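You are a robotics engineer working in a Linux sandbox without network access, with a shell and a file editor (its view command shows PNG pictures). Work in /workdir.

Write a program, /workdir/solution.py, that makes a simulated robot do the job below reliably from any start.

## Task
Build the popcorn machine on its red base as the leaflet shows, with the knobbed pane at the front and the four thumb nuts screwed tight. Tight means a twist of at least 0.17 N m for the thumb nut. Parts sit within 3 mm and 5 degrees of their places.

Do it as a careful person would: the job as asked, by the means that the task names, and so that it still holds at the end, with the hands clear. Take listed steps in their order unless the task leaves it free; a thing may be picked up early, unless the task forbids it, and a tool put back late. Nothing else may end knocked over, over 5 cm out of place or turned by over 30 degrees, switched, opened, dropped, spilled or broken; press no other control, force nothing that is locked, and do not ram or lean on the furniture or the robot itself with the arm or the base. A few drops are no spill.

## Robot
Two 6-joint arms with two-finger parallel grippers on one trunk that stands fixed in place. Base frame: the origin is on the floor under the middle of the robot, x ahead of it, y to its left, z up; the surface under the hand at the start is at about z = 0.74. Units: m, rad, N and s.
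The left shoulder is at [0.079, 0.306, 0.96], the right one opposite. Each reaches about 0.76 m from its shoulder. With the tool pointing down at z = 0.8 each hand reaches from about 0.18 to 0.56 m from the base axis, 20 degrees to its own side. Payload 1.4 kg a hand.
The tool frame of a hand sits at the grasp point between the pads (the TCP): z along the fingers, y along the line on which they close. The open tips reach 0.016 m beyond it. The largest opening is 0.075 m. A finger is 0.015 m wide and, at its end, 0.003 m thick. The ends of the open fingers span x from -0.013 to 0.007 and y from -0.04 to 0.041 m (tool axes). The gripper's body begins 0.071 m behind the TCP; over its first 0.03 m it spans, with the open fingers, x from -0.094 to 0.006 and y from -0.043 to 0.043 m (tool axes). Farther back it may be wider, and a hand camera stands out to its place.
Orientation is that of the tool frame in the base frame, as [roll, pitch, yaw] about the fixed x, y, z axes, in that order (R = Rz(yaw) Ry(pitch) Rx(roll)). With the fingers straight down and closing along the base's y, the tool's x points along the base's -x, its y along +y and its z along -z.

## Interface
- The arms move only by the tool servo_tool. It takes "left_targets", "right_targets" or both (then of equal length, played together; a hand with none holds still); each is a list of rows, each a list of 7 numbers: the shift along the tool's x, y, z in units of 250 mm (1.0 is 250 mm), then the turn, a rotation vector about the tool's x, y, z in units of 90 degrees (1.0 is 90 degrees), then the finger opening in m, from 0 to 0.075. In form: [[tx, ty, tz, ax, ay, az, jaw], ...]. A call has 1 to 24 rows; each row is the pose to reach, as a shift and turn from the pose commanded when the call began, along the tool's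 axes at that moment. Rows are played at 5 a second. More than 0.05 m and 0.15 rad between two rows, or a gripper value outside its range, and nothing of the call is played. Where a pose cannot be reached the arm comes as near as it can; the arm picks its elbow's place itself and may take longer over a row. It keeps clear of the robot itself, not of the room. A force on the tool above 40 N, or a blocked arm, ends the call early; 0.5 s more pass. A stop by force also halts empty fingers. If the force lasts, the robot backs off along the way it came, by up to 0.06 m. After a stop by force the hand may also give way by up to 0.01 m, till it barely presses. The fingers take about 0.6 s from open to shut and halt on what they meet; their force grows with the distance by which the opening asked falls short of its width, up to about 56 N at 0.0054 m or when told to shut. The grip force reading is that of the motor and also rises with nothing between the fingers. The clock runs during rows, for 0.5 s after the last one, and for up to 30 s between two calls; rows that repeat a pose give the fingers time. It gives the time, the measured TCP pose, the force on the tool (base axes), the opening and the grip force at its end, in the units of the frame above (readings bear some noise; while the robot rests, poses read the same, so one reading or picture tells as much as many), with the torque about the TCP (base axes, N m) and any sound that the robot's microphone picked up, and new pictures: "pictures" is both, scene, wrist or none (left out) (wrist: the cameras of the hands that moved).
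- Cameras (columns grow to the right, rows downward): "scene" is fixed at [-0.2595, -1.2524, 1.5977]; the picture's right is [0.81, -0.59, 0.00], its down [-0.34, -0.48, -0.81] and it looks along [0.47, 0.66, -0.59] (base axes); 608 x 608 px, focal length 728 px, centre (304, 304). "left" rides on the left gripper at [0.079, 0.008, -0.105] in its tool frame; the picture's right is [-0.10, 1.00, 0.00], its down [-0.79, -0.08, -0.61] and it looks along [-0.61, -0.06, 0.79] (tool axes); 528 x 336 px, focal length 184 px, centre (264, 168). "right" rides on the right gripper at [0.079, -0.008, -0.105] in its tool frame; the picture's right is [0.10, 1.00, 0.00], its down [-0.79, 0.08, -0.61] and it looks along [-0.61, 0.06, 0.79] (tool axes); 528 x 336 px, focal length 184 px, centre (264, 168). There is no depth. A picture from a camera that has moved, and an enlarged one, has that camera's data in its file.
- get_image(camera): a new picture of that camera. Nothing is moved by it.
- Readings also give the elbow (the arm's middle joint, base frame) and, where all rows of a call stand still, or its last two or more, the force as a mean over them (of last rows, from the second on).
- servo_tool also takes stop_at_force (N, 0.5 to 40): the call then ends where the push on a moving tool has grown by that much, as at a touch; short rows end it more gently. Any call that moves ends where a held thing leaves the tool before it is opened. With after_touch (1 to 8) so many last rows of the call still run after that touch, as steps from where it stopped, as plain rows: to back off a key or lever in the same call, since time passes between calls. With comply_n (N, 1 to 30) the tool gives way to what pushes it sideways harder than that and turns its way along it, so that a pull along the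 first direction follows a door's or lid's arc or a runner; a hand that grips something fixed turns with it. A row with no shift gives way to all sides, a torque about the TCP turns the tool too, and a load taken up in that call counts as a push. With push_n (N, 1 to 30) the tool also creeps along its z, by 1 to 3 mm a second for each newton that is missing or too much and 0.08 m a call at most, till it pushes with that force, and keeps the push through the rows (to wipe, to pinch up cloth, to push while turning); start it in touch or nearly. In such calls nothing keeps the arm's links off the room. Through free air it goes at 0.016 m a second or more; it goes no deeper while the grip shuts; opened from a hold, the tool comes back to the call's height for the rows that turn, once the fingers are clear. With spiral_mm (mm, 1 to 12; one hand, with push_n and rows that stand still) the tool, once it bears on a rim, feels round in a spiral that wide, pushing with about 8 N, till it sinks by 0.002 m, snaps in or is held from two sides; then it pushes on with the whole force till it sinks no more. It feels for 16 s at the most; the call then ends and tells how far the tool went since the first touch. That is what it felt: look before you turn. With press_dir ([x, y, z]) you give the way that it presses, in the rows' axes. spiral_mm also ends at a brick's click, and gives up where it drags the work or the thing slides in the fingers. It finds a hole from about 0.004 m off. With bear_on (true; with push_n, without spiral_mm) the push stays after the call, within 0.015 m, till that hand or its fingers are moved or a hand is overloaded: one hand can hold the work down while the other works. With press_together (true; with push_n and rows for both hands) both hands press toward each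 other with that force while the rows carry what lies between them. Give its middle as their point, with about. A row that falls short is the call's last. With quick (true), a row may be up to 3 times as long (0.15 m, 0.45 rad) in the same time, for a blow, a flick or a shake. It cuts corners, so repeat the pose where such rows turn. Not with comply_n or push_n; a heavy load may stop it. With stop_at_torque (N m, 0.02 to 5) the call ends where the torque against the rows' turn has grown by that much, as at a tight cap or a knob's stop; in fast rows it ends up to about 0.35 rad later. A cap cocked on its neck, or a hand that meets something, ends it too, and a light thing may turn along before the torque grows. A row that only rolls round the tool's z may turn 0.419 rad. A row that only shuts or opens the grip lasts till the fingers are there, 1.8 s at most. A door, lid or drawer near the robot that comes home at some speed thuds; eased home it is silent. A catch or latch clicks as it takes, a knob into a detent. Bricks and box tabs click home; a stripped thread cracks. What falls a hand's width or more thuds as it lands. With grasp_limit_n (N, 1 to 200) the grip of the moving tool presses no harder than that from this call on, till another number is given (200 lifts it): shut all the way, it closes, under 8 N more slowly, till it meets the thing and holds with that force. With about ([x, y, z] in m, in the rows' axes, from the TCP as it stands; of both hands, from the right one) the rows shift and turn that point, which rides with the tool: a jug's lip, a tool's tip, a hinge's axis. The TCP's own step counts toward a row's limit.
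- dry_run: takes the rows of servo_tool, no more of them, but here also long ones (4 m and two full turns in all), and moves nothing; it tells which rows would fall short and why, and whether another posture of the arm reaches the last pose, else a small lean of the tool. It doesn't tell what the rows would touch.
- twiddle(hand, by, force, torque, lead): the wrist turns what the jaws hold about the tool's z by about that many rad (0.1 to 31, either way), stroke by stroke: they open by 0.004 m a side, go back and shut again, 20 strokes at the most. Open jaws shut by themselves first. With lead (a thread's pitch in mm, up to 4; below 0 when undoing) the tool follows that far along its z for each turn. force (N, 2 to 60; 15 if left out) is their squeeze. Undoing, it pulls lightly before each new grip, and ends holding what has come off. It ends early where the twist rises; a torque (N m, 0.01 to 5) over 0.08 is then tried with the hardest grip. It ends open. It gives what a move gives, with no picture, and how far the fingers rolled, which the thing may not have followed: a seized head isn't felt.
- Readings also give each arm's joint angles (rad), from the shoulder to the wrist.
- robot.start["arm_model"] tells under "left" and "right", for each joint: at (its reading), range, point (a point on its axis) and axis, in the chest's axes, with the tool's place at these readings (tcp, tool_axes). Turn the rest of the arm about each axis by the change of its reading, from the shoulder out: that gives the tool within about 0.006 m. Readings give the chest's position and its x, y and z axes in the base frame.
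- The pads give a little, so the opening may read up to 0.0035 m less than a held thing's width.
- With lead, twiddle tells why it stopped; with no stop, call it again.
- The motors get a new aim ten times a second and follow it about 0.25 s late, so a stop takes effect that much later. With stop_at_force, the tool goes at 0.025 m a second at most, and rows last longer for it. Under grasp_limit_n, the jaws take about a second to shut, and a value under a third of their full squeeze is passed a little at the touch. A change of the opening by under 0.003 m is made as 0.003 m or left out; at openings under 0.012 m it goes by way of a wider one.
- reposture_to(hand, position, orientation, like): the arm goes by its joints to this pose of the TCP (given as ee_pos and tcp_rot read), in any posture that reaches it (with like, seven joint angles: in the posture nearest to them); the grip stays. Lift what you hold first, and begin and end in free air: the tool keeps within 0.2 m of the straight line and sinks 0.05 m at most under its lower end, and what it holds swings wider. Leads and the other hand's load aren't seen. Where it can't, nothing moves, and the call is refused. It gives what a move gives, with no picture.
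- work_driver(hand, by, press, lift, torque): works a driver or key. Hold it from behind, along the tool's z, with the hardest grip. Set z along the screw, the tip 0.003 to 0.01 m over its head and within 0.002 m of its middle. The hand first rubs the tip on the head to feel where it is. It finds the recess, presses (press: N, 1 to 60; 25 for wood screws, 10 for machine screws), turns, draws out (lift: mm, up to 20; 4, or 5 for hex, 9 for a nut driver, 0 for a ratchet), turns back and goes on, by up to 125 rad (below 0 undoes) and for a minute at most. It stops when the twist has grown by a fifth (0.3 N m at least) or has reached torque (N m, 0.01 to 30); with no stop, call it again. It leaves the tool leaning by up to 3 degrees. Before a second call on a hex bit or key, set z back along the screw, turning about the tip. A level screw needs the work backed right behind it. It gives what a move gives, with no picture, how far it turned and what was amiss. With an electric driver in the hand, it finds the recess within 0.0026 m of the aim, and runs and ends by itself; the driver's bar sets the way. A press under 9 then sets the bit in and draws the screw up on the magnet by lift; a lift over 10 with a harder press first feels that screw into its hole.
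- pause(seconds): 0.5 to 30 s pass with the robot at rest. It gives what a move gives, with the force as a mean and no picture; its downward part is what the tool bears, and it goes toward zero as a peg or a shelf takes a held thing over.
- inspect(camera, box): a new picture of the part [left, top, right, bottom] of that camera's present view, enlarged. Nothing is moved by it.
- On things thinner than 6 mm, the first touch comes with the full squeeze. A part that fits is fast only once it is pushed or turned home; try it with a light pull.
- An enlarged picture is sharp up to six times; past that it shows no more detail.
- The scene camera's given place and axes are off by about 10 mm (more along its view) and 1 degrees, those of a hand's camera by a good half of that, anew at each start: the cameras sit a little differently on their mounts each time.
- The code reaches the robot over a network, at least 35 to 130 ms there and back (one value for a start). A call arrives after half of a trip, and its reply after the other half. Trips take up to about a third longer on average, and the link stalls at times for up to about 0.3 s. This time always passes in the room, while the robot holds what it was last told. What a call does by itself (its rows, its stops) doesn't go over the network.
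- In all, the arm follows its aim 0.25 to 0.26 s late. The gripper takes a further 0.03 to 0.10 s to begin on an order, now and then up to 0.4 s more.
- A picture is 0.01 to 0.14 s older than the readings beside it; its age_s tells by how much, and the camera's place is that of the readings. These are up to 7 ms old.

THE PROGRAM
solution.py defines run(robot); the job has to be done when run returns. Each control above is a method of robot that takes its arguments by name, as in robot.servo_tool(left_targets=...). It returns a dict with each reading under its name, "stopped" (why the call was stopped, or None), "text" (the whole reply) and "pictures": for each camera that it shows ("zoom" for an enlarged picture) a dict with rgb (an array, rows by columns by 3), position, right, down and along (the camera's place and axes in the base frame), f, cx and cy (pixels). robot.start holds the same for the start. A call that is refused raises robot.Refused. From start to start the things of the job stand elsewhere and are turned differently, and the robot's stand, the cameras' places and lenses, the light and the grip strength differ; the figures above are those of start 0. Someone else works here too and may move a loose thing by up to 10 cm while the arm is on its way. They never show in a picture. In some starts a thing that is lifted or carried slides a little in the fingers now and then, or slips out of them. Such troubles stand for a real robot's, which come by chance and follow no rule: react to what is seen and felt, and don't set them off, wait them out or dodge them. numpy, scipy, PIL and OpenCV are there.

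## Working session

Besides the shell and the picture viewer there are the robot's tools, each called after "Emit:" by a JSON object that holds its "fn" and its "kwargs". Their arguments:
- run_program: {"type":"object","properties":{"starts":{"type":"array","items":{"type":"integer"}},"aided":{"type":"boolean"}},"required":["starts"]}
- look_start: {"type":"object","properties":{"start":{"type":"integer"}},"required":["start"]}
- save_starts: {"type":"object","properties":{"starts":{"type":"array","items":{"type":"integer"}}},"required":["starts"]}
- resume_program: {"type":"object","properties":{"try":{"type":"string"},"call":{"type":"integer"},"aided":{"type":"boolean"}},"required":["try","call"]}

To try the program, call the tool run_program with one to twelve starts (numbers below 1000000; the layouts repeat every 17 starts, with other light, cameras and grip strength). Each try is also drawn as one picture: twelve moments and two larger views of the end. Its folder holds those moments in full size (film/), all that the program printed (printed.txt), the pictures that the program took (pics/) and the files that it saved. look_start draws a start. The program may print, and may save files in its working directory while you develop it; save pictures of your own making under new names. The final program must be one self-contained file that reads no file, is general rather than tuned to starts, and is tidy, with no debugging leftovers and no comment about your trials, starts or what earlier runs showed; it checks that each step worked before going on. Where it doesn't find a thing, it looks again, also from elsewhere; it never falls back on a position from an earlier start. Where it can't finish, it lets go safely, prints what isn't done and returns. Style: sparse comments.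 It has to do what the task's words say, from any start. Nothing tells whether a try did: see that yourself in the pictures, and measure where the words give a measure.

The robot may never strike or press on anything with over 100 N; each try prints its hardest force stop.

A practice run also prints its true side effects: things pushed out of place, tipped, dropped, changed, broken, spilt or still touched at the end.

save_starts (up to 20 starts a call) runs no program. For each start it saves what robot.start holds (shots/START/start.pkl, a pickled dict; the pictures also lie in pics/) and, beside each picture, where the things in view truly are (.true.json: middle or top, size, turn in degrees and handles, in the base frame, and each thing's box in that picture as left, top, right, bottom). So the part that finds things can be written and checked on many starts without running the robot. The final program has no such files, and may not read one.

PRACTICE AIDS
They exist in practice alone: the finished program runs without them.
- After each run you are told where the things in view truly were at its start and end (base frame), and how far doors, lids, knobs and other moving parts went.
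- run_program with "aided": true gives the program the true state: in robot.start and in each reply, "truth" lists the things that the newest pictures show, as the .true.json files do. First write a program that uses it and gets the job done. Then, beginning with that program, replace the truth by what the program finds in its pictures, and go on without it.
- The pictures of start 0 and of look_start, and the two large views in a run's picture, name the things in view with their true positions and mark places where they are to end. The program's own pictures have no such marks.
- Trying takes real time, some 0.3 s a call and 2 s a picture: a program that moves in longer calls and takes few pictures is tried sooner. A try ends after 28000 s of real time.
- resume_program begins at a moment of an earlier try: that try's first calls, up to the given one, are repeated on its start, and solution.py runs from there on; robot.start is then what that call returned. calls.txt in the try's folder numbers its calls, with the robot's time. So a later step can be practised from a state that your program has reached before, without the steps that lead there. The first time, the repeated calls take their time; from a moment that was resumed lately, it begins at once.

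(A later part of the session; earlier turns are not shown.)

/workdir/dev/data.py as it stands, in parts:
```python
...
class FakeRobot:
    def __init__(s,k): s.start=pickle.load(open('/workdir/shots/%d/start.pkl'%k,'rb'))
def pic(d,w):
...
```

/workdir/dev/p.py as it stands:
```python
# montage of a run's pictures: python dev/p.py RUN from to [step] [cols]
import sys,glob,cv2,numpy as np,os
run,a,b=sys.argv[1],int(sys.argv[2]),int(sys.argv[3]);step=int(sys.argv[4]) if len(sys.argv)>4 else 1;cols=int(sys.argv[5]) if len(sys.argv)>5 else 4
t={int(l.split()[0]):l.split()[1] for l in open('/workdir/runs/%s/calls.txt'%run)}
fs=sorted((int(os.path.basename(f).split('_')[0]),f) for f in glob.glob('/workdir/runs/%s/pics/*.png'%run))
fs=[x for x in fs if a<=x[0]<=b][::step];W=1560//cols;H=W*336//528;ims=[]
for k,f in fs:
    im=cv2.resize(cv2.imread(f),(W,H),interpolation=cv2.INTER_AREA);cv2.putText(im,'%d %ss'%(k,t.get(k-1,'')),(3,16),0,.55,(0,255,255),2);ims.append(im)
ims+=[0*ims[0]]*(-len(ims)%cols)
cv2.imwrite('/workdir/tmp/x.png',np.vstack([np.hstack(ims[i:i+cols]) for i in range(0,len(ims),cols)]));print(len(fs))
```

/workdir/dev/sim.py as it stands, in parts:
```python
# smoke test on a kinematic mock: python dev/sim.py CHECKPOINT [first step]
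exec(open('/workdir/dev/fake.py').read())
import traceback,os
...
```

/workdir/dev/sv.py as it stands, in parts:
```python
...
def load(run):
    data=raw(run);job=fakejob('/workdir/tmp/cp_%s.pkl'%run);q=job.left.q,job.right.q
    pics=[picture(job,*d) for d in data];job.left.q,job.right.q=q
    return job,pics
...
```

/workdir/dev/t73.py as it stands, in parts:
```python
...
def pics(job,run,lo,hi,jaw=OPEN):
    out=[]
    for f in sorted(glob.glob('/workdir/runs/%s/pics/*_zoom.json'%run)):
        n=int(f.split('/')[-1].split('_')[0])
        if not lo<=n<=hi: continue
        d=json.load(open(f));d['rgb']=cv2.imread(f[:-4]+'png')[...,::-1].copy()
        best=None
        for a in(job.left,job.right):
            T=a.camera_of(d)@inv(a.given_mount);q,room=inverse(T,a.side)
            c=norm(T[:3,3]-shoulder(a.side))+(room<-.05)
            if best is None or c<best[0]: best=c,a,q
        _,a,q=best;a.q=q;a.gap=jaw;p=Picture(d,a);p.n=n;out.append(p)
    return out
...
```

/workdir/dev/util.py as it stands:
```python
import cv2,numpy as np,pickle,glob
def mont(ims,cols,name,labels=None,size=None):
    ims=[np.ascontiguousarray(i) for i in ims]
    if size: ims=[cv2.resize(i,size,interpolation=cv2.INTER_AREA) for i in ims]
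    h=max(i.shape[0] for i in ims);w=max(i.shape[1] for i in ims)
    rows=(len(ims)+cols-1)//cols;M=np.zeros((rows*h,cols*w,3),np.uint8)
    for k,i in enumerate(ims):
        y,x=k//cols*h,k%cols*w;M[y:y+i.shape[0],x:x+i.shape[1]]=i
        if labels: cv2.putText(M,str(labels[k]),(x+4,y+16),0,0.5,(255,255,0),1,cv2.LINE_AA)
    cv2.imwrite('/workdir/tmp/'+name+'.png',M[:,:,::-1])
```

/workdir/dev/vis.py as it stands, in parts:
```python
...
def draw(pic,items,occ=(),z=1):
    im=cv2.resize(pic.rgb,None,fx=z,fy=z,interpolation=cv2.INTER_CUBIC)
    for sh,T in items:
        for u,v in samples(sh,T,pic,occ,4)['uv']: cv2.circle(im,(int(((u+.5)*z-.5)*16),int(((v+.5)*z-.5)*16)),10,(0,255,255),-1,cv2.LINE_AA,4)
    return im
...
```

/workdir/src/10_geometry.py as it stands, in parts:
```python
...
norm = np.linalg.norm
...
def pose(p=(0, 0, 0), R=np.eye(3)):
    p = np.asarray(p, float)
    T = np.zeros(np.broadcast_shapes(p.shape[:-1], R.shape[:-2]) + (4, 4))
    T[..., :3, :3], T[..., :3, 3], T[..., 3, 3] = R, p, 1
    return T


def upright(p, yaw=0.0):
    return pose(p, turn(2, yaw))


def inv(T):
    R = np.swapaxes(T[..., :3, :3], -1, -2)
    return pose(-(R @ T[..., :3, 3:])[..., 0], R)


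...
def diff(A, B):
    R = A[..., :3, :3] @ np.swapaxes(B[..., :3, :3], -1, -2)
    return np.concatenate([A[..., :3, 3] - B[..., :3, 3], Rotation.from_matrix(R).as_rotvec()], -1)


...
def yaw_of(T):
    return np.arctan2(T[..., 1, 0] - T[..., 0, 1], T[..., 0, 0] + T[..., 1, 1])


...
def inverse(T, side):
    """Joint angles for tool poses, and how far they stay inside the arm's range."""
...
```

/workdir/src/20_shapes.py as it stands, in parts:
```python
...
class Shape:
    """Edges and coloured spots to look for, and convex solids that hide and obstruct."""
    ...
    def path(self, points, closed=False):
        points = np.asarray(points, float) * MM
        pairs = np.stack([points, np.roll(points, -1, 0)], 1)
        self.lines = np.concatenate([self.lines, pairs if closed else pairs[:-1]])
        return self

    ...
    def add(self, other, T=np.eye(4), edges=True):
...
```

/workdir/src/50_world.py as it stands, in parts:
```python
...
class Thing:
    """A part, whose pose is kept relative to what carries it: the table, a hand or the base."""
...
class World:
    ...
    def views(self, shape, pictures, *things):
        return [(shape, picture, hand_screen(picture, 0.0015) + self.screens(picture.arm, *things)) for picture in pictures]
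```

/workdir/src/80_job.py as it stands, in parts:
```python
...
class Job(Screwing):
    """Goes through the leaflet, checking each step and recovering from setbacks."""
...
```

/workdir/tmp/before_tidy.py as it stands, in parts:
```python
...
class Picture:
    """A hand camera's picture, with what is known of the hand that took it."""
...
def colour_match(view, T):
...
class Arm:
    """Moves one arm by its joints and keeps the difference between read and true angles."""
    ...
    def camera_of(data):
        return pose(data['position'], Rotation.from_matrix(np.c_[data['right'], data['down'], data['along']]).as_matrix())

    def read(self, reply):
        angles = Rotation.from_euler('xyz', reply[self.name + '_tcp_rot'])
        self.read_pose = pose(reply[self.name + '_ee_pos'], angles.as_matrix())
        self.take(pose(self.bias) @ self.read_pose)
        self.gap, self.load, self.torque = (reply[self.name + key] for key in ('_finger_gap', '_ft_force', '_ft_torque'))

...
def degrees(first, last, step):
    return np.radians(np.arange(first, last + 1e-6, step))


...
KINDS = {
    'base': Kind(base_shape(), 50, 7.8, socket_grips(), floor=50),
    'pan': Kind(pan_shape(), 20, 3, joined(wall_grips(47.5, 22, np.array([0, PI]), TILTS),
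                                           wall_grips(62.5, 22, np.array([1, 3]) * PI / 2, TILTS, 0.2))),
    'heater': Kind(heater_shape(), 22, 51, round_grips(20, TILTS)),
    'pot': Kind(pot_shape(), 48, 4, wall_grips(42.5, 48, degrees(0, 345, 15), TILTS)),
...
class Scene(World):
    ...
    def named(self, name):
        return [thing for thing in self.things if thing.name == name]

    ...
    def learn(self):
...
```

View /workdir/tmp/x.png

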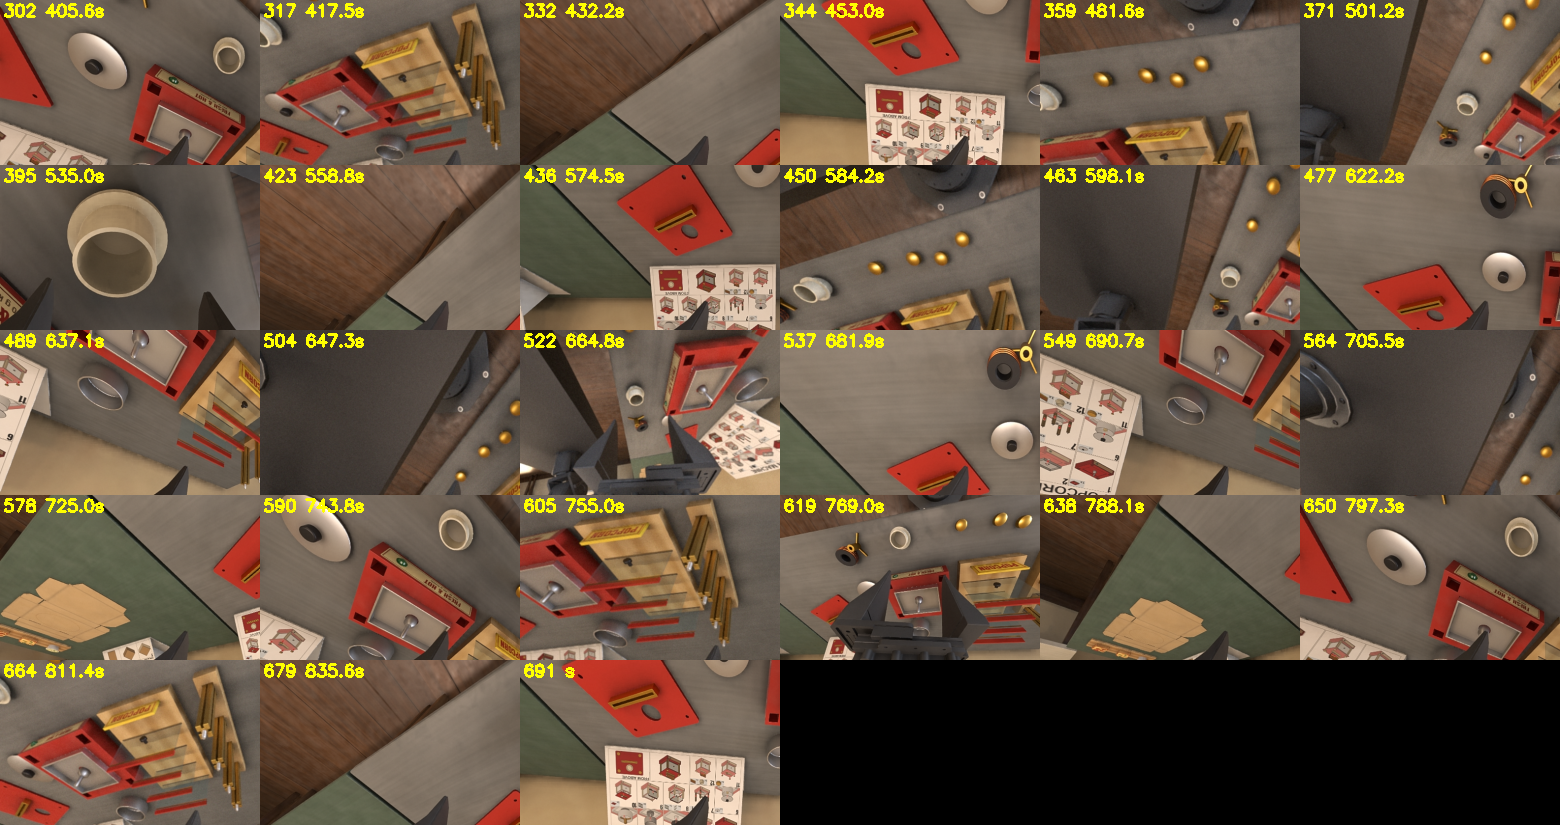

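View /workdir/runs/037_start101/film.png

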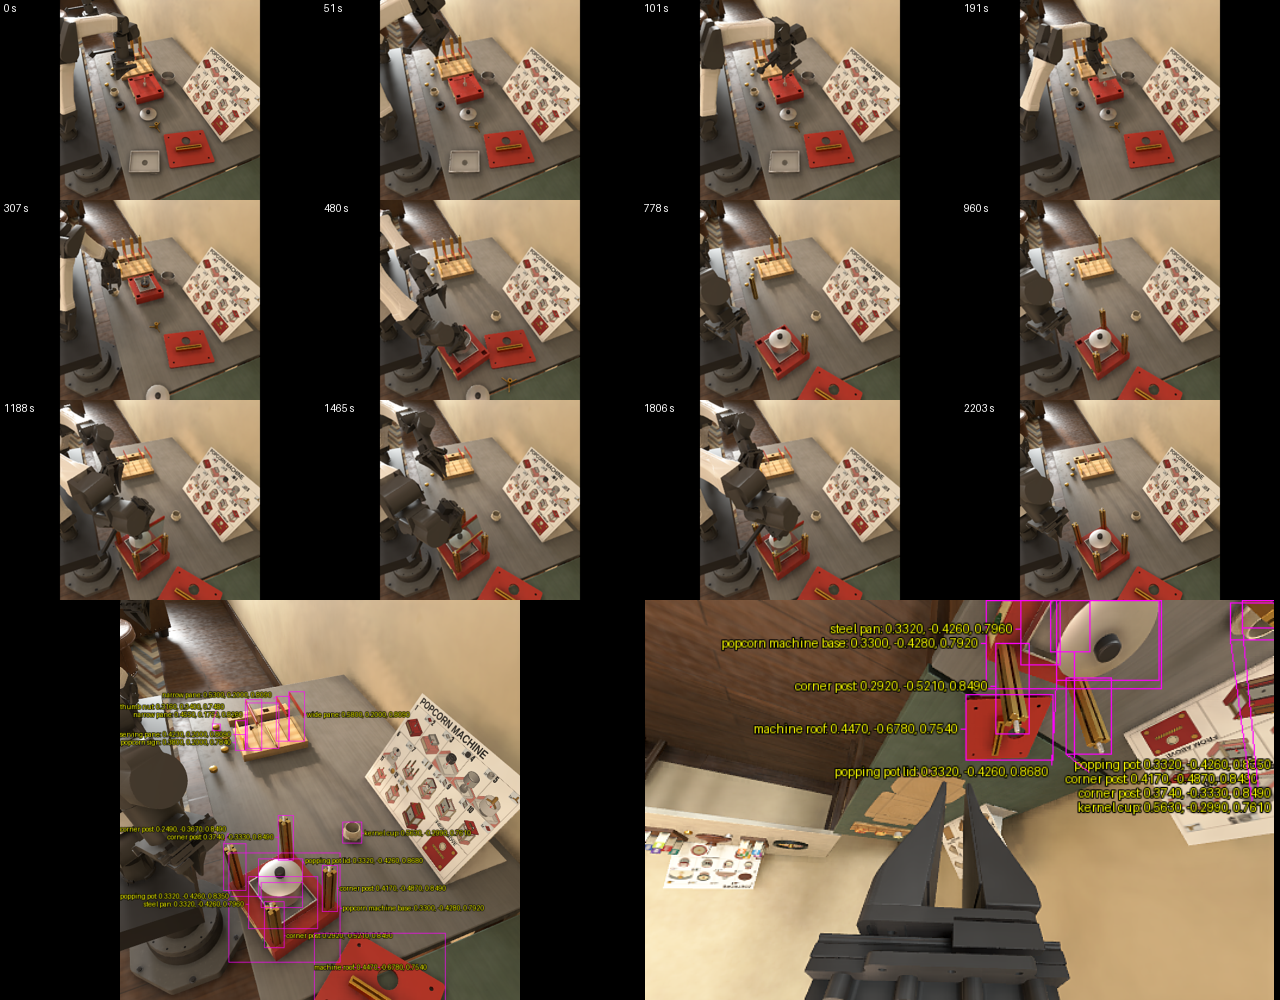

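```bash
cd /workdir && ls runs/037_start101/pics | tail -2; python dev/p.py 037_start101 900 1700 12 6
```

```text
995_zoom.json
995_zoom.png
25
```

View /workdir/tmp/x.png

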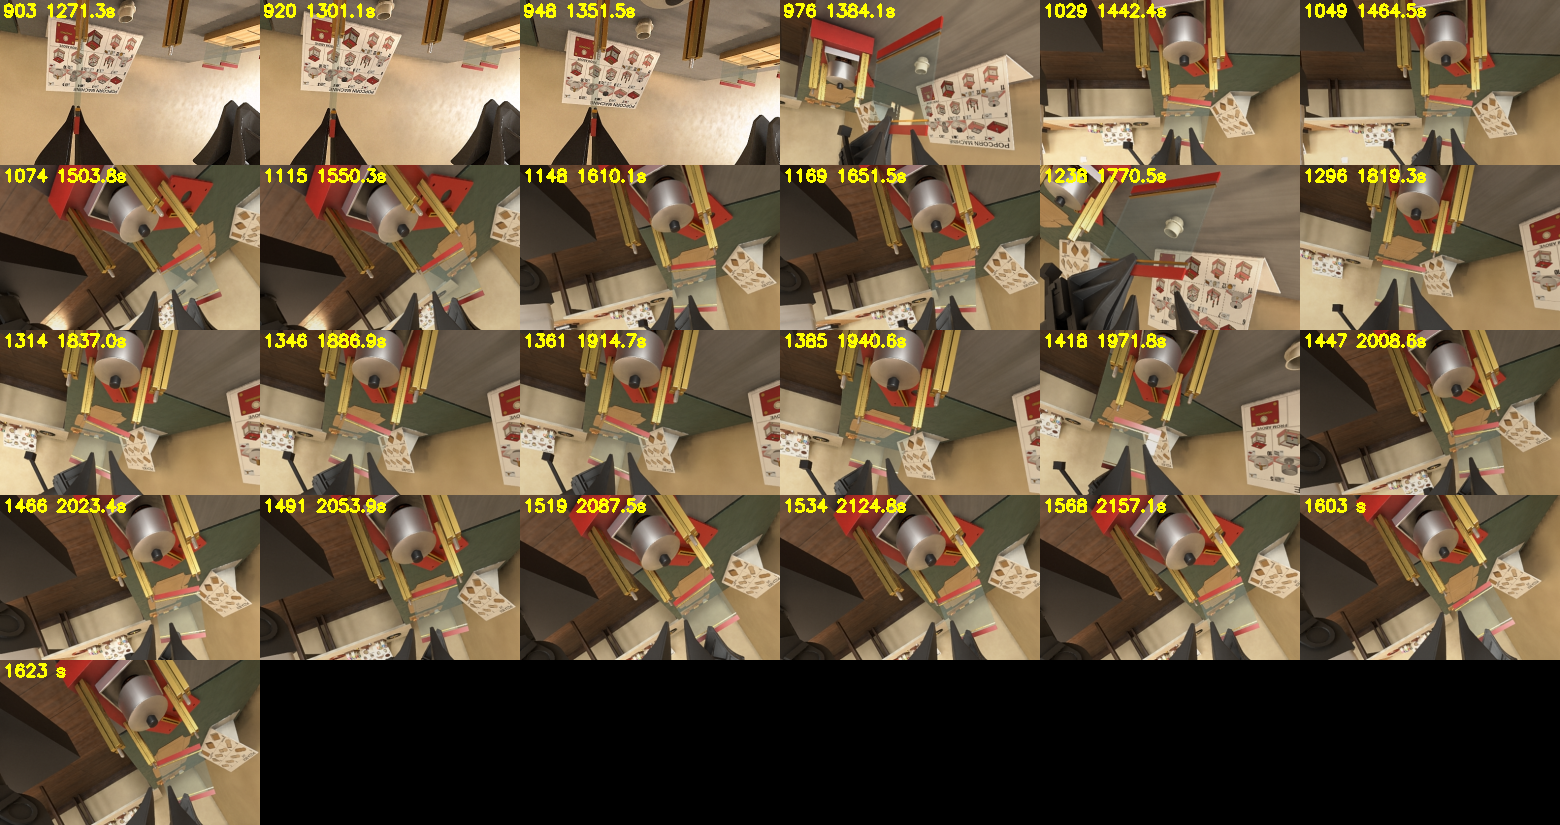

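```bash
cd /workdir && python dev/p.py 037_start101 845 905 1 6
```

```text
31
```

View /workdir/tmp/x.png

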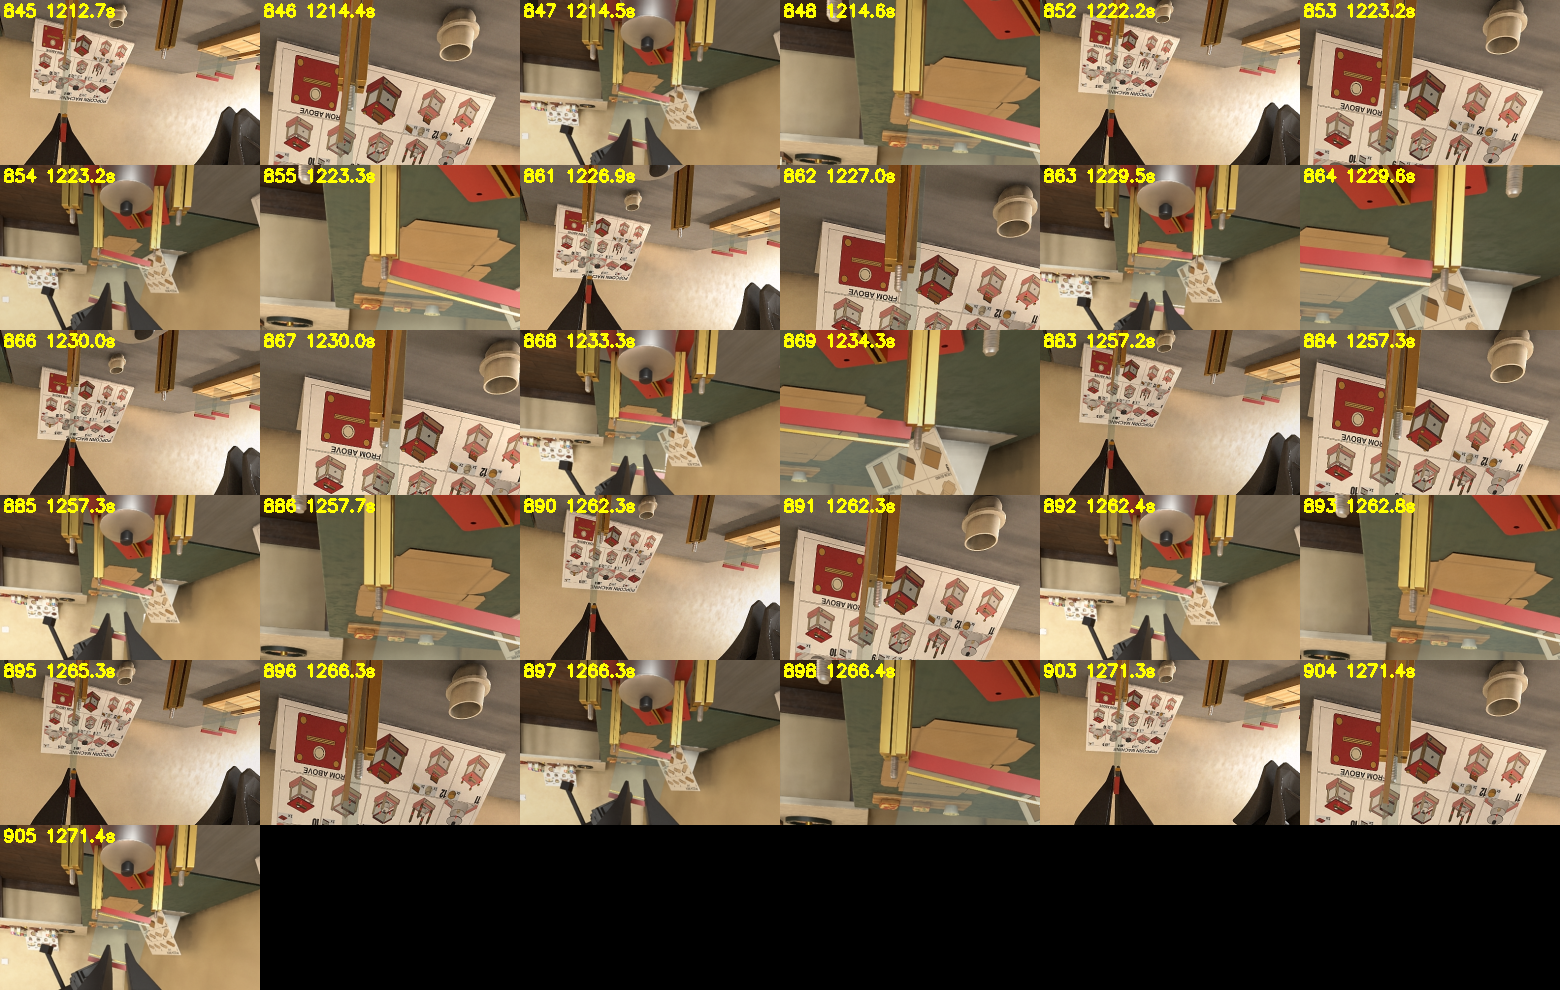

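```bash
cd /workdir && cat > dev/t80.py <<'E'
exec(open('/workdir/dev/load.py').read())
import json,os
run=sys.argv[1];a,b=int(sys.argv[2]),int(sys.argv[3]);B=upright([float(v) for v in sys.argv[4:6]]+[.79],np.radians(float(sys.argv[6])))
d='/workdir/runs/%s/pics/'%run
cam=lambda f:Arm.camera_of(json.load(open(f)))
np.set_printoptions(precision=1,suppress=True)
M={1:pose((.079,.008,-.105),np.c_[(-.1,1,0),(-.79,-.08,-.61),(-.61,-.06,.79)]),-1:pose((.079,-.008,-.105),np.c_[(.1,1,0),(-.79,.08,-.61),(-.61,.06,.79)])}
for s in M: M[s][:3,:3]=Rotation.from_matrix(M[s][:3,:3]).as_matrix()
last=None
for k,f in sorted((int(os.path.basename(f).split('_')[0]),f) for f in glob.glob(d+'*_zoom.json')):
    if not a<=k<=b: continue
    C=cam(f)
    side=-1 if C[1,3]<-.28 else 1
    T=C@inv(M[side])
    if last is not None and norm(C-last)<1e-3: continue
    last=C;q,room=inverse(T,side)
    print(k,'R' if side<0 else '      L',(inv(B)@T)[:3,3]*1000,'z',((inv(B)@T)[:3,2]*100).round(),'y',((inv(B)@T)[:3,1]*1000).round(),'q',np.degrees(q).round(),round(room,2))
E
python dev/t80.py 037_start101 740 960 .332 -.427 -75
```

```text
742       L [-686.   436.6  121.9] z [ 13.  60. -79.] y [-962.  268.   40.] q [ 5. 32. 85. 25.  2.  6.] 0.77
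745       L [-303.    94.9  128.4] z [ 58.  29. -76.] y [-415.  910.   28.] q [-57.  26.  93.  21.  -5.  -4.] 0.95
757       L [-304.3   86.   134.4] z [ -6.  19. -98.] y [-790. -609.  -70.] q [ -55.   53.   38.   88.  -11. -108.] 0.01
761       L [-311.4   92.5   99.1] z [ -6.  19. -98.] y [-803. -593.  -65.] q [ -54.   50.   52.   77.  -11. -106.] 0.2
766       L [-310.7   94.6  117.2] z [ -5.  18. -98.] y [-803. -592.  -62.] q [ -54.   51.   46.   82.  -11. -105.] 0.11
771 R [-73.1 -64.2 154. ] z [  3.  18. -98.] y [-998.  -52.  -40.] q [-17. -16. 125.  61.  -4. -35.] 0.48
774 R [-73.9 -65.3 145.3] z [  3.  19. -98.] y [-998.  -49.  -39.] q [-17. -16. 128.  58.  -4. -35.] 0.52
776       L [-253.9    6.4   98.2] z [ 78. -24. -58.] y [584. 604. 541.] q [-63.  27. 110.  -8.  23.  59.] 1.02
779 R [-86.2 -55.2 131.5] z [ 12.   8. -99.] y [-990.  -63. -128.] q [ -7. -12. 128.  56.   5. -26.] 0.55
781       L [-254.     6.1   97.9] z [ 78. -24. -58.] y [585. 604. 541.] q [-63.  27. 110.  -8.  23.  59.] 1.02
790 R [-77.2 -72.2 136. ] z [  3.  18. -98.] y [-998.  -53.  -40.] q [-17. -17. 131.  57.  -4. -35.] 0.54
792       L [-254.4    5.9   96.7] z [ 78. -24. -58.] y [587. 604. 539.] q [-63.  27. 110.  -8.  23.  60.] 1.02
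801       L [-559.7  284.9  138.6] z [ -1.  19. -98.] y [-984. -174.  -25.] q [-14.  32.  74.  64.  -6. -39.] 0.42
817       L [-441.5   63.9  265.2] z [-41.  70. -58.] y [-913. -306.  271.] q [ -68.   46.   33.  130.  -49. -107.] -0.73
834 R [ 85.6 -16.2 295.2] z [ -0.  74. -67.] y [-999.  -34.  -36.] q [-52.   2.  85.  69. -43. -60.] 0.32
836       L [-148.7    3.8  237.1] z [ 82.  -4. -57.] y [ -24.  994. -111.] q [-65.  48.  40.  37.  11.  -0.] 0.11
840 R [ 87.5 -17.9 258.2] z [  0.  74. -67.] y [-999.  -34.  -39.] q [-52.   1.  95.  61. -43. -61.] 0.47
842       L [-148.5    3.7  237.3] z [ 82.  -4. -57.] y [ -23.  994. -111.] q [-65.  48.  40.  37.  11.  -0.] 0.11
845 R [ 88.9 -43.4 255.2] z [  1.  86. -52.] y [-997.  -31.  -64.] q [-61.  -3. 104.  58. -56. -69.] 0.53
847       L [-148.3    3.8  237.4] z [ 82.  -4. -57.] y [ -23.  994. -111.] q [-65.  48.  40.  37.  11.  -0.] 0.11
852 R [ 89.1 -40.5 253.1] z [ -0.  87. -50.] y [-998.  -37.  -58.] q [-61.  -3. 104.  57. -57. -69.] 0.53
854       L [-148.2    3.9  237.7] z [ 82.  -4. -57.] y [ -23.  994. -111.] q [-65.  48.  40.  37.  11.  -0.] 0.11
861 R [ 83.1 -28.5 236.8] z [ -1.  79. -61.] y [-998.  -39.  -38.] q [-56.  -2. 104.  55. -49. -64.] 0.57
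863       L [-147.8    3.8  237.8] z [ 82.  -4. -57.] y [ -23.  994. -110.] q [-65.  48.  40.  37.  11.  -0.] 0.11
866 R [ 84.4 -27.9 237.4] z [ -0.  80. -60.] y [-998.  -36.  -44.] q [-56.  -2. 104.  54. -49. -63.] 0.59
868       L [-147.7    3.9  237.9] z [ 82.  -4. -57.] y [ -23.  994. -110.] q [-65.  49.  40.  37.  11.  -0.] 0.11
883 R [ 91.3 -36.4 252.4] z [  0.  87. -50.] y [-998.  -31.  -54.] q [-61.  -2. 104.  55. -57. -67.] 0.54
885       L [-147.1    3.6  237.6] z [ 82.  -5. -57.] y [ -21.  994. -110.] q [-65.  49.  40.  37.  11.  -0.] 0.11
890 R [ 94.5 -36.2 248.8] z [  0.  87. -50.] y [-998.  -32.  -59.] q [-61.  -2. 105.  54. -57. -67.] 0.54
892       L [-147.     3.6  237.5] z [ 82.  -5. -57.] y [ -21.  994. -110.] q [-65.  49.  40.  37.  11.  -0.] 0.11
895 R [ 92.8 -39.4 246. ] z [ -0.  87. -50.] y [-998.  -34.  -55.] q [-61.  -2. 105.  55. -58. -68.] 0.53
897       L [-147.     3.5  237.4] z [ 82.  -5. -57.] y [ -21.  994. -110.] q [-65.  49.  40.  37.  11.  -0.] 0.11
903 R [ 90.3 -44.  244.9] z [ -1.  87. -49.] y [-999.  -28.  -36.] q [-62.  -2. 106.  56. -58. -69.] 0.52
905       L [-146.8    3.5  237. ] z [ 82.  -5. -57.] y [ -21.  994. -110.] q [-65.  49.  40.  37.  11.  -0.] 0.11
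910 R [ 90.9 -42.5 248.8] z [ -1.  87. -49.] y [-999.  -30.  -35.] q [-62.  -2. 104.  57. -58. -69.] 0.52
912       L [-146.7    3.4  236.8] z [ 82.  -5. -57.] y [ -21.  994. -110.] q [-65.  49.  40.  37.  11.  -0.] 0.11
915 R [ 90.3 -44.  249.1] z [ -1.  87. -49.] y [-998.  -39.  -41.] q [-63.  -2. 104.  58. -59. -70.] 0.51
917       L [-146.7    3.4  236.8] z [ 82.  -5. -57.] y [ -21.  994. -110.] q [-65.  49.  40.  37.  11.  -0.] 0.11
920 R [ 91.  -44.3 251. ] z [ -0.  88. -48.] y [-998.  -30.  -46.] q [-63.  -2. 105.  57. -59. -69.] 0.51
922       L [-146.7    3.4  236.6] z [ 82.  -5. -57.] y [ -21.  994. -110.] q [-65.  49.  40.  37.  11.  -0.] 0.11
931 R [ 94.2 -38.1 250.6] z [ -1.  87. -49.] y [-998.  -35.  -50.] q [-62.  -1. 104.  55. -58. -68.] 0.52
933       L [-146.6    3.4  236.2] z [ 82.  -5. -57.] y [ -21.  994. -110.] q [-65.  49.  40.  37.  11.  -0.] 0.11
941 R [ 88.9 -28.  239.6] z [  1.  82. -57.] y [-997.  -32.  -66.] q [-57.  -3. 106.  52. -51. -64.] 0.63
943       L [-146.6    3.3  236.1] z [ 82.  -5. -57.] y [ -21.  994. -110.] q [-65.  49.  40.  37.  11.  -0.] 0.11
948 R [ 87.9 -26.8 239.7] z [  1.  82. -57.] y [-998.  -29.  -63.] q [-57.  -3. 106.  52. -51. -63.] 0.63
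950       L [-146.5    3.3  236. ] z [ 82.  -5. -57.] y [ -21.  994. -110.] q [-65.  49.  40.  37.  11.  -0.] 0.11
954 R [ 88.2 -29.2 238.9] z [  1.  82. -57.] y [-998.  -27.  -55.] q [-57.  -3. 105.  53. -51. -63.] 0.62
955 R [ 88.5 -29.5 238.9] z [  1.  82. -57.] y [-998.  -26.  -55.] q [-57.  -3. 105.  53. -51. -63.] 0.62
956       L [-146.4    3.4  235.9] z [ 82.  -5. -57.] y [ -21.  994. -110.] q [-65.  49.  40.  37.  11.  -0.] 0.11
```

```bash
cd /workdir && cat dev/harness.py | head -120; cat dev/w_mix.py; cat dev/mix.sh dev/sum.sh; ls runs/036_start50; cat dev/fake.py
```

```text
# ================================================================ development harness (not part of the program)
import pickle,os,time,sys,traceback
np.set_printoptions(precision=1,suppress=True,linewidth=220)
_log=open('log.txt','w',buffering=1)
def log(*a): print('[%d]'%Spy.n,*a,file=_log)
T0=time.time()
class Spy:
    n=0
    def __init__(s,r): s.r=r;s.start=r.start;s.Refused=r.Refused;s.last=r.start
    def __getattr__(s,name):
        def call(**kw):
            Spy.n+=1
            if time.time()-T0>LIMIT*60: raise TimeoutError('wall limit')
            try: out=getattr(s.r,name)(**kw)
            except s.Refused as e: log('REFUSED',name,e);raise
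            odd={k:v for k,v in out.items() if v is not None and not k.startswith(('left_','right_','chest')) and 'joints allow' not in k and 'it has an f' not in k+str(v) and k not in('text','time','pictures','truth') and k not in('camera','stops so far','taken') and not k.startswith('stopped in')}
            if odd: log('  !',name,str(odd)[:300])
            if 'right_ee_pos' in out: s.last=out
            return out
        return call
os.makedirs('fits',exist_ok=True);FITS=dict(on=True,k=0)
def seen(views,T,prior,score):
    import types;thing=types.SimpleNamespace(name=next((n for n,k in KINDS.items() if k.shape is views[0][0]),'frame')+'/'+views[0][1].arm.name[0])
    FITS['k']+=1;name='%04d_%d'%(Spy.n,FITS['k']);ims=[]
    log('   fit',name,thing.name,'%.2f'%score,'%.2f'%colour_match(views[0],T),diff(T,prior)*1000)
    if not FITS['on']: return
    for shape,p,screens in views:
        im=p.rgb.copy()
        for u,v in edge_points(shape,T,p,screens,6)[1]: cv2.circle(im,(int(u*16),int(v*16)),9,(0,255,255),-1,cv2.LINE_AA,4)
        ims.append(im[::-1,::-1,::-1])
    cv2.imwrite('fits/%s.jpg'%name,np.hstack(ims))
    pickle.dump((thing.name,T,prior,score,[(p.rgb,p.f,p.centre,p.T,p.tool,p.jaw,p.arm.grey,[(s.solids,s.opaque,T,g) for s,T,g in sc]) for _,p,sc in views]),open('fits/%s.pkl'%name,'wb'))
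def save(job,tag):
    def ref(c): return None if c is None else ('arm',c.name) if isinstance(c,Arm) else ('thing',job.things.index(c))
    things=[dict({k:v for k,v in vars(t).items() if k not in('shape','kind','carrier')},carrier=ref(t.carrier),shape=None if t.kind else vars(t.shape)) for t in job.things]
    arms={a.name:dict({k:v for k,v in vars(a).items() if k not in('robot','held')},held=ref(a.held)) for a in(job.left,job.right)}
    rest={k:v for k,v in vars(job).items() if k not in('things','left','right','body','base','robot','mates')}
    pickle.dump((Spy.n,things,arms,rest,job.left.robot.start),open('cp_%s.pkl'%tag,'wb'));log('CHECKPOINT',tag,'time %.0f'%job.left.robot.last['time'])
def restore(cls,robot,path):
    n,things,arms,rest,start=pickle.load(open(path,'rb'));Spy.n=n;robot.start=start;job=cls(robot);vars(job).update(rest)
    for d in things:
        t=Thing(d['name'],None,None);vars(t).update(d);job.things.append(t)
        if d['shape'] is None: t.kind=KINDS[t.name];t.shape=t.kind.shape
        else: t.kind=None;t.shape=Shape();vars(t.shape).update(d['shape'])
    def deref(c): return c and(getattr(job,c[1]) if c[0]=='arm' else job.things[c[1]])
    for t in job.things: t.carrier=deref(t.carrier)
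    for k,d in arms.items(): a=getattr(job,k);vars(a).update(d);a.held=deref(a.held)
    job.base=job.named('base')[0];return job
TN={'popcorn machine base':'base','steel pan':'pan','heater ring':'heater','popping pot':'pot','brass stirrer':'stirrer','popping pot lid':'lid','corner post':'post','serving pane':'knobbed pane','machine roof':'roof','popcorn sign':'sign','kernel cup':'cup','thumb nut':'nut'}
def truth(robot,cameras=('scene',),raw=False):
    out=[]
    for c in cameras: out+=robot.get_image(camera=c).get('truth') or []
    if raw: log(out)
    return out
def shot(name,*pics): cv2.imwrite(name+'.png',np.hstack([p.rgb[::-1,::-1,::-1] for p in pics]))
def guarded(path,body):
    def run(robot):
        robot=Spy(robot);job=restore(Job,robot,'/workdir/runs/'+path) if path else Job(robot)
        try: body(job,robot)
        except Exception: log(traceback.format_exc())
    return run
def scene(robot,name):
    r=robot.get_image(camera='scene');cv2.imwrite('%s.jpg'%name,r['pictures']['scene']['rgb'][...,::-1]);return r.get('truth') or []
def where_from(job):
    tb=traceback.extract_tb(sys.exc_info()[2]);scene(job.left.robot,'trouble_%04d'%Spy.n);save(job,'trouble_%04d'%Spy.n)
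    return '>'.join(f.name for f in tb)+':%d'%tb[-1].lineno
_rec=open('sends.pkl','wb');_send=Arm.send
def send(s,aims,jaw=None,**o):
    a0,q0=s.aim,s.q
    try: return _send(s,aims,jaw,**o)
    finally:
        f=sys._getframe(1);pickle.dump((Spy.n,s.side,[x.f_code.co_name for x in(f,f.f_back,f.f_back.f_back)],a0,q0,np.float32(aims),s.q,s.sag,s.held and s.held.name,s.in_step),_rec);_rec.flush()
Arm.send=send

START=int(os.getcwd().split('start')[-1])
def check(job,robot,tag):
    try:
        tr=scene(robot,'after_%s'%tag)
        b=[t for t in tr if 'machine base' in t['name']]
        if not b: return
        B=upright(np.array(b[0]['centre']),np.radians(b[0]['yaw']))
        log('TRUTH',tag,[(TN.get(t['name'],t['name']),(apply(inv(B),np.array(t['centre']))*1000+(0,-3,2)).round().tolist(),t.get('tilt')) for t in tr if t is not b[0] and norm(np.array(t['centre'][:2])-B[:2,3])<.13 and t['centre'][2]>.79])
    except Exception: log(traceback.format_exc())
def clock(robot): return 'wall %.0f cpu %.0f sim %.0f'%(time.time()-T0,time.process_time(),robot.last['time'])
SETS={};DROP={};NOW=[0];_pick=Job.pick
def pick(s,arm,thing,*a):
    _pick(s,arm,thing,*a)
    if DROP.pop((START,NOW[0]),0):
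        log('TEST DROP');arm.line(up(.03)@arm.pose());arm.grip(.05);arm.line(up(.12)@arm.pose());thing.local=inv(arm.pose())@up(-.12)@thing.pose();arm.grip(0,6)
Job.pick=pick
TIPS={}
def tip(job,name,times):
    import textwrap
    src=open(__file__ if '__file__' in globals() else '/workdir/solution.py').read();i=src.index('    def turn_over');src=src[i:src.index('    def plan_relay',i)]
    ns=dict(globals());exec(textwrap.dedent(src).replace('np.arccos(ends[:, 2, 2])','np.arccos(-ends[:, 2, 2])'),ns)
    th=min((t for t in job.named(name) if not t.fitted),key=lambda t:norm(t.pose()[:3,3]-(.35,-.1,.74)))
    for _ in range(times):
        try: log('TEST TIP');job.doubt=0;ns['turn_over'](job,th);job.refind(th);log('TEST TIPPED',th.pose()[2,2].round(2));scene(job.left.robot,'tipped_%d'%Spy.n)
        except Trouble as t: log('TEST TIP failed',t);job.withdraw()
def body(job,robot):
    log('START',time.strftime('%X'))
    if not job.things: job.learn();save(job,'learn')
    order=MODES.get(START,range(20))
    for k,step in enumerate(job.steps()):
        if k==5: save(job,'drag')
        if k>max(order): break
        if k not in order: continue
        NOW[0]=k;log('STEP',k,step[:1],clock(robot));globals().update(SETS.get((START,k),{}))
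        if (START,k) in TIPS: tip(job,*TIPS[START,k])
        try: job.step(*step)
        except Trouble as t:
            log('GAVE UP',k,t);job.withdraw()
            if step[0] in('post','roof'): break
            if step[0]=='nut':
                for n in job.named('nut'): n.fitted=n.fitted or n.carrier is job.base
        save(job,'%d'%k);check(job,robot,k)
    job.withdraw();log('END',clock(robot))
run=guarded(None,body)
#!/bin/bash
# dev/mix.sh 'LIMIT=..;MODES={};PAIR=()'
cd /workdir; cp dev/w_mix.py dev/_w.py; echo "$1" >> dev/_w.py; ./build.sh _w.py
#!/bin/bash
# dev/sum.sh RUN [width] : troubles of each start
for d in /workdir/runs/$1*; do [ -f $d/log.txt ] || continue
echo "== $(basename $d) $(grep -a ' END ' $d/log.txt | cut -c1-60) refused $(grep -ac REFUSED $d/log.txt)"
awk '/\] STEP /{s=$3} /\] TROUBLE|GAVE UP|Traceback|Error|TEST |turns .*False/{print "  s" s, $0}' $d/log.txt | sed 's/persist>//;s/install>//' | cut -c1-${2:-140}
done
after_0.jpg
after_1.jpg
after_10.jpg
after_11.jpg
after_12.jpg
after_13.jpg
after_14.jpg
after_15.jpg
after_16.jpg
after_17.jpg
after_18.jpg
after_19.jpg
after_2.jpg
after_3.jpg
after_4.jpg
after_5.jpg
after_6.jpg
after_7.jpg
after_8.jpg
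after_9.jpg
calls.txt
cp_0.pkl
cp_1.pkl
cp_10.pkl
cp_11.pkl
cp_12.pkl
cp_13.pkl
cp_14.pkl
cp_15.pkl
cp_16.pkl
cp_17.pkl
cp_18.pkl
cp_19.pkl
cp_2.pkl
cp_3.pkl
cp_4.pkl
cp_5.pkl
cp_6.pkl
cp_7.pkl
cp_8.pkl
cp_9.pkl
cp_drag.pkl
cp_learn.pkl
film
film.png
log.txt
printed.txt
sends.pkl
solution.py
exec(open('/workdir/dev/load.py').read())
import time,types
def log(*a): pass
def fakejob(path='/workdir/runs/013_start7/cp_learn.pkl',cls=None):
    n,things,arms,rest,start=pickle.load(open(path,'rb'));robot=types.SimpleNamespace(start=start);job=(cls or Job)(robot);vars(job).update(rest)
    for d in things:
        t=Thing(d['name'],None,None);vars(t).update(d);job.things.append(t)
        if d['shape'] is None: t.kind=KINDS[t.name];t.shape=t.kind.shape
        else: t.kind=None;t.shape=Shape();vars(t.shape).update(d['shape'])
    def deref(c): return c and(getattr(job,c[1]) if c[0]=='arm' else job.things[c[1]])
    for t in job.things: t.carrier=deref(t.carrier)
    for k,d in arms.items(): a=getattr(job,k);vars(a).update(d);a.held=deref(a.held)
    job.base=job.named('base')[0];return job
from lay import layout
NAMES={'popcorn machine base':'base','steel pan':'pan','heater ring':'heater','popping pot':'pot','brass stirrer':'stirrer','popping pot lid':'lid','corner post':'post','serving pane':'knobbed pane','machine roof':'roof','popcorn sign':'sign','kernel cup':'cup','thumb nut':'nut'}
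def fakeworld(k):
    job=fakejob();job.things=[];job.table=.74
    for a in(job.left,job.right): a.offset=a.offset*0;a.shift=np.zeros(3)
    for t in layout(k):
        n=NAMES.get(t['name'],t['name']);c=t['centre'];yaw=np.radians(t['yaw'])
        if n=='sign':
            R=upright((c[0],c[1],.74),yaw)
            for (name,rack,_,slots),T in zip(RACKS,(R,upright((c[0]+.1,c[1]+.155,.74),yaw))):
                job.things.append(Thing(name,rack,T))
                for kind,at in slots: job.add(kind,T@pose(np.array(at)*MM))
            job.table_edge=c[0]-.138
        elif n in KINDS and 'pane' not in n and n!='post': job.add(n,upright((c[0],c[1],.74+KINDS[n].floor+.002*(n=='roof')),yaw))
    job.base=job.named('base')[0];return job
def loadfit(run,k):
    f=sorted(glob.glob('/workdir/runs/%s*/fits/*_%s.pkl'%(run,k)))[0];d=pickle.load(open(f,'rb'));name,T,prior,score,pics=d[:5];views=[]
    shape=KINDS[name[:-2]].shape if name[:-2] in KINDS else KINDS['base'].shape
    for rgb,fo,c,PT,tl,jaw,grey,sc in pics:
        p=Picture.__new__(Picture);p.rgb,p.f,p.centre,p.T,p.tool,p.jaw=rgb,fo,c,PT,tl,jaw;p.size=np.array(rgb.shape[1::-1]);p.smooth=cv2.GaussianBlur(rgb.astype(np.float32),(0,0),.7);p.arm=types.SimpleNamespace(grey=grey)
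        scr=[]
        for so,op,ST,g in sc:
            s=Shape();s.solids,s.opaque=so,op;scr.append((s,ST,g))
        views.append((shape,p,scr))
    return name,T,prior,score,views
```

Emit:
{"fn": "save_starts", "kwargs": {"starts": [101,111]}}

```text
shots/101: start.pkl, pics/000_scene.true.json, pics/000_right.true.json, pics/000_left.true.json
shots/111: start.pkl, pics/000_scene.true.json, pics/000_right.true.json, pics/000_left.true.json
```

```bash
cd /workdir && cat > dev/replay.py <<'E'
# offline replay of a tidy run's pictures
exec(open('/workdir/dev/fake.py').read())
import json,os
np.set_printoptions(precision=1,suppress=True,linewidth=220)
class Spy: n=0
VERB=[0];OVER=[]
def log(*a):
    if VERB[0]: print(*a)
def shot(*a): pass
def seen(views,T,prior,score):
    name=next((n for n,k in KINDS.items() if k.shape is views[0][0]),'frame')+'/'+views[0][1].arm.name[0]
    log('     fit',len(OVER),name,'%.2f'%score,'%.2f'%colour_match(views[0],T),diff(T,prior)*1000);OVER.append((name,views,T,prior,score))
def overlay(ks,cols=2,which=2):
    ims=[]
    for k in ks:
        for v in OVER[k][1]:
            im=draw(v,OVER[k][which])[::-1,::-1,::-1].copy();cv2.putText(im,'%d %s %.2f'%(k,OVER[k][0],OVER[k][4]),(3,16),0,.55,(0,255,255),2);ims.append(im)
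    ims+=[0*ims[0]]*(-len(ims)%cols);cv2.imwrite('/workdir/tmp/x.png',np.vstack([np.hstack(ims[i:i+cols]) for i in range(0,len(ims),cols)]))
class Film:
    def __init__(s,run):
        s.files=sorted((int(os.path.basename(f).split('_')[0]),f) for f in glob.glob('/workdir/runs/%s/pics/*_zoom.json'%run));s.i=0
    def seek(s,k): s.i=next(i for i,(n,_) in enumerate(s.files) if n>=k)
    def data(s,i):
        f=s.files[i][1];d=json.load(open(f));d['rgb']=cv2.imread(f[:-4]+'png')[...,::-1].copy();return d
    def pose(s,arm,i): return inverse(Arm.camera_of(json.load(open(s.files[i][1])))@inv(arm.given_mount),arm.side)[0]
    def photo(s,arm):
        d=s.data(s.i);arm.q=s.pose(arm,s.i);s.i+=1;return Picture(d,arm)
def bind(job,film):
    for a in(job.left,job.right):
        a.photo=lambda box=None,a=a:film.photo(a)
        def grip(jaw,rows=4,a=a,**k): a.jaw=a.gap=jaw
        a.grip=grip
    def travel(arm,q): arm.q=q
    job.travel=travel
def learned(run):
    k=int(run.split('start')[-1]);f='/workdir/tmp/cal_%s.pkl'%run;film=Film(run)
    start=pickle.load(open('/workdir/shots/%d/start.pkl'%k,'rb'));job=Job(types.SimpleNamespace(start=start,Refused=KeyError))
    if os.path.exists(f):
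        arms,things,rest=pickle.load(open(f,'rb'));vars(job).update(rest)
        for a,d in zip((job.left,job.right),arms): vars(a).update(d)
        for n,T,sh in things:
            if sh is None: job.add(n,T)
            else: S=Shape();vars(S).update(sh);job.things.append(Thing(n,S,T))
        job.base=job.named('base')[0];bind(job,film)
    else:
        bind(job,film);job.learn()
        pickle.dump(([{k:getattr(a,k) for k in('offset','mount','give','shift','grey')} for a in(job.left,job.right)],[(t.name,t.local,None if t.kind else vars(t.shape)) for t in job.things],dict(table=job.table,table_edge=job.table_edge)),open(f,'wb'))
    return job,film
E
cat > dev/t81.py <<'E'
exec(open('/workdir/dev/replay.py').read())
job,film=learned(sys.argv[1])
for t in job.things: print(t.name,t.pose()[:3,3]*1000,np.degrees(yaw_of(t.pose())).round())
for a in (job.left,job.right): print(a.offset*1000,a.shift*1000,diff(a.mount,a.given_mount)*1000)
E
(python dev/t81.py 037_start101 > tmp/a.txt 2>&1 &  python dev/t81.py 037_start111 > tmp/b.txt 2>&1; wait); cat tmp/a.txt tmp/b.txt
```

```text
base [480.8 -32.2 788.8] -90.0
pane rack [379.6 194.8 738.2] -90.0
sign [379.7 194.9 751.2] -90.0
knobbed pane [429.7 194.8 742.9] -90.0
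narrow pane [479.7 194.6 742.6] -90.0
narrow pane [529.7 194.5 742.2] -90.0
wide pane [579.7 194.4 741.9] -90.0
post rack [481. 355. 738.] 90.0
post [571.  354.8 743.9] 90.0
post [511.  354.9 744. ] 90.0
post [451.  355.  744.1] 90.0
post [391.  355.1 744.2] 90.0
roof [ 536.3 -485.6  740.1] -13.0
pan [ 326.2 -481.1  738. ] 160.0
lid [ 433.2 -218.1  738.2] -1.0
pot [646.5  12.5 738.2] 2.0
heater [ 298.4 -114.3  740.5] -4.0
cup [294.3   3.  738.4] -1.0
stirrer [ 443.2 -315.8  738.6] 38.0
nut [335.1 259.1 739. ] -0.0
nut [317.6 194.4 738.9] 0.0
nut [263.9 105.6 738.9] -0.0
nut [314.7 339.  739.1] 1.0
[ 19.8  -1.3  -0.8 -39.5  44.3  -5.2] [-8.9  0.5  1.9] [-7.9 -0.   6.7  2.3 -0.7 -2.5]
[-19.3  -6.3  -1.   18.1 -28.7  28.6] [ 2.7 -2.4 -1.1] [ 1.7  3.7  5.7  3.4  4.2 10.2]
base [ 464.6 -163.3  788.4] -87.0
pane rack [383.9  48.7 740.4] -90.0
sign [383.9  48.7 753.4] -90.0
knobbed pane [433.9  48.8 745.5] -90.0
narrow pane [483.9  48.8 745.6] -90.0
narrow pane [533.9  48.9 745.7] -90.0
wide pane [583.9  49.  745.8] -90.0
post rack [479.5 201.8 737.9] 90.0
post [569.5 201.4 743.6] 90.0
post [509.5 201.7 743.8] 90.0
post [449.5 202.  744. ] 90.0
post [389.5 202.3 744.2] 90.0
roof [ 548.5 -545.8  737. ] -69.0
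pan [ 329.1 -545.3  736.2] 159.0
lid [ 423.8 -347.6  737.3] -2.0
pot [ 654.3 -192.2  738.2] -2.0
heater [ 277.9 -402.9  740.7] -1.0
cup [ 295.3 -163.5  737.4] 2.0
stirrer [ 299.6 -320.2  738. ] 45.0
nut [291.3 107.1 738.4] 0.0
nut [270.2 162.1 738.4] -0.0
nut [277.8  52.9 738.3] -0.0
nut [277.9 -30.1 738.7] -1.0
leaflet [ 710.  -530.5  738.4] 1.0
[11.9  2.1  1.  72.4  1.6 32.7] [16.9 -1.5  0.1] [ 8.8 -1.1 -9.6  0.3 -3.   2.4]
[-14.6  -6.7   1.3 -94.7 -14.6  14.8] [-21.9  -0.2   2.2] [-1.1  3.5 -1.4  1.9 -5.5 -0.7]
```

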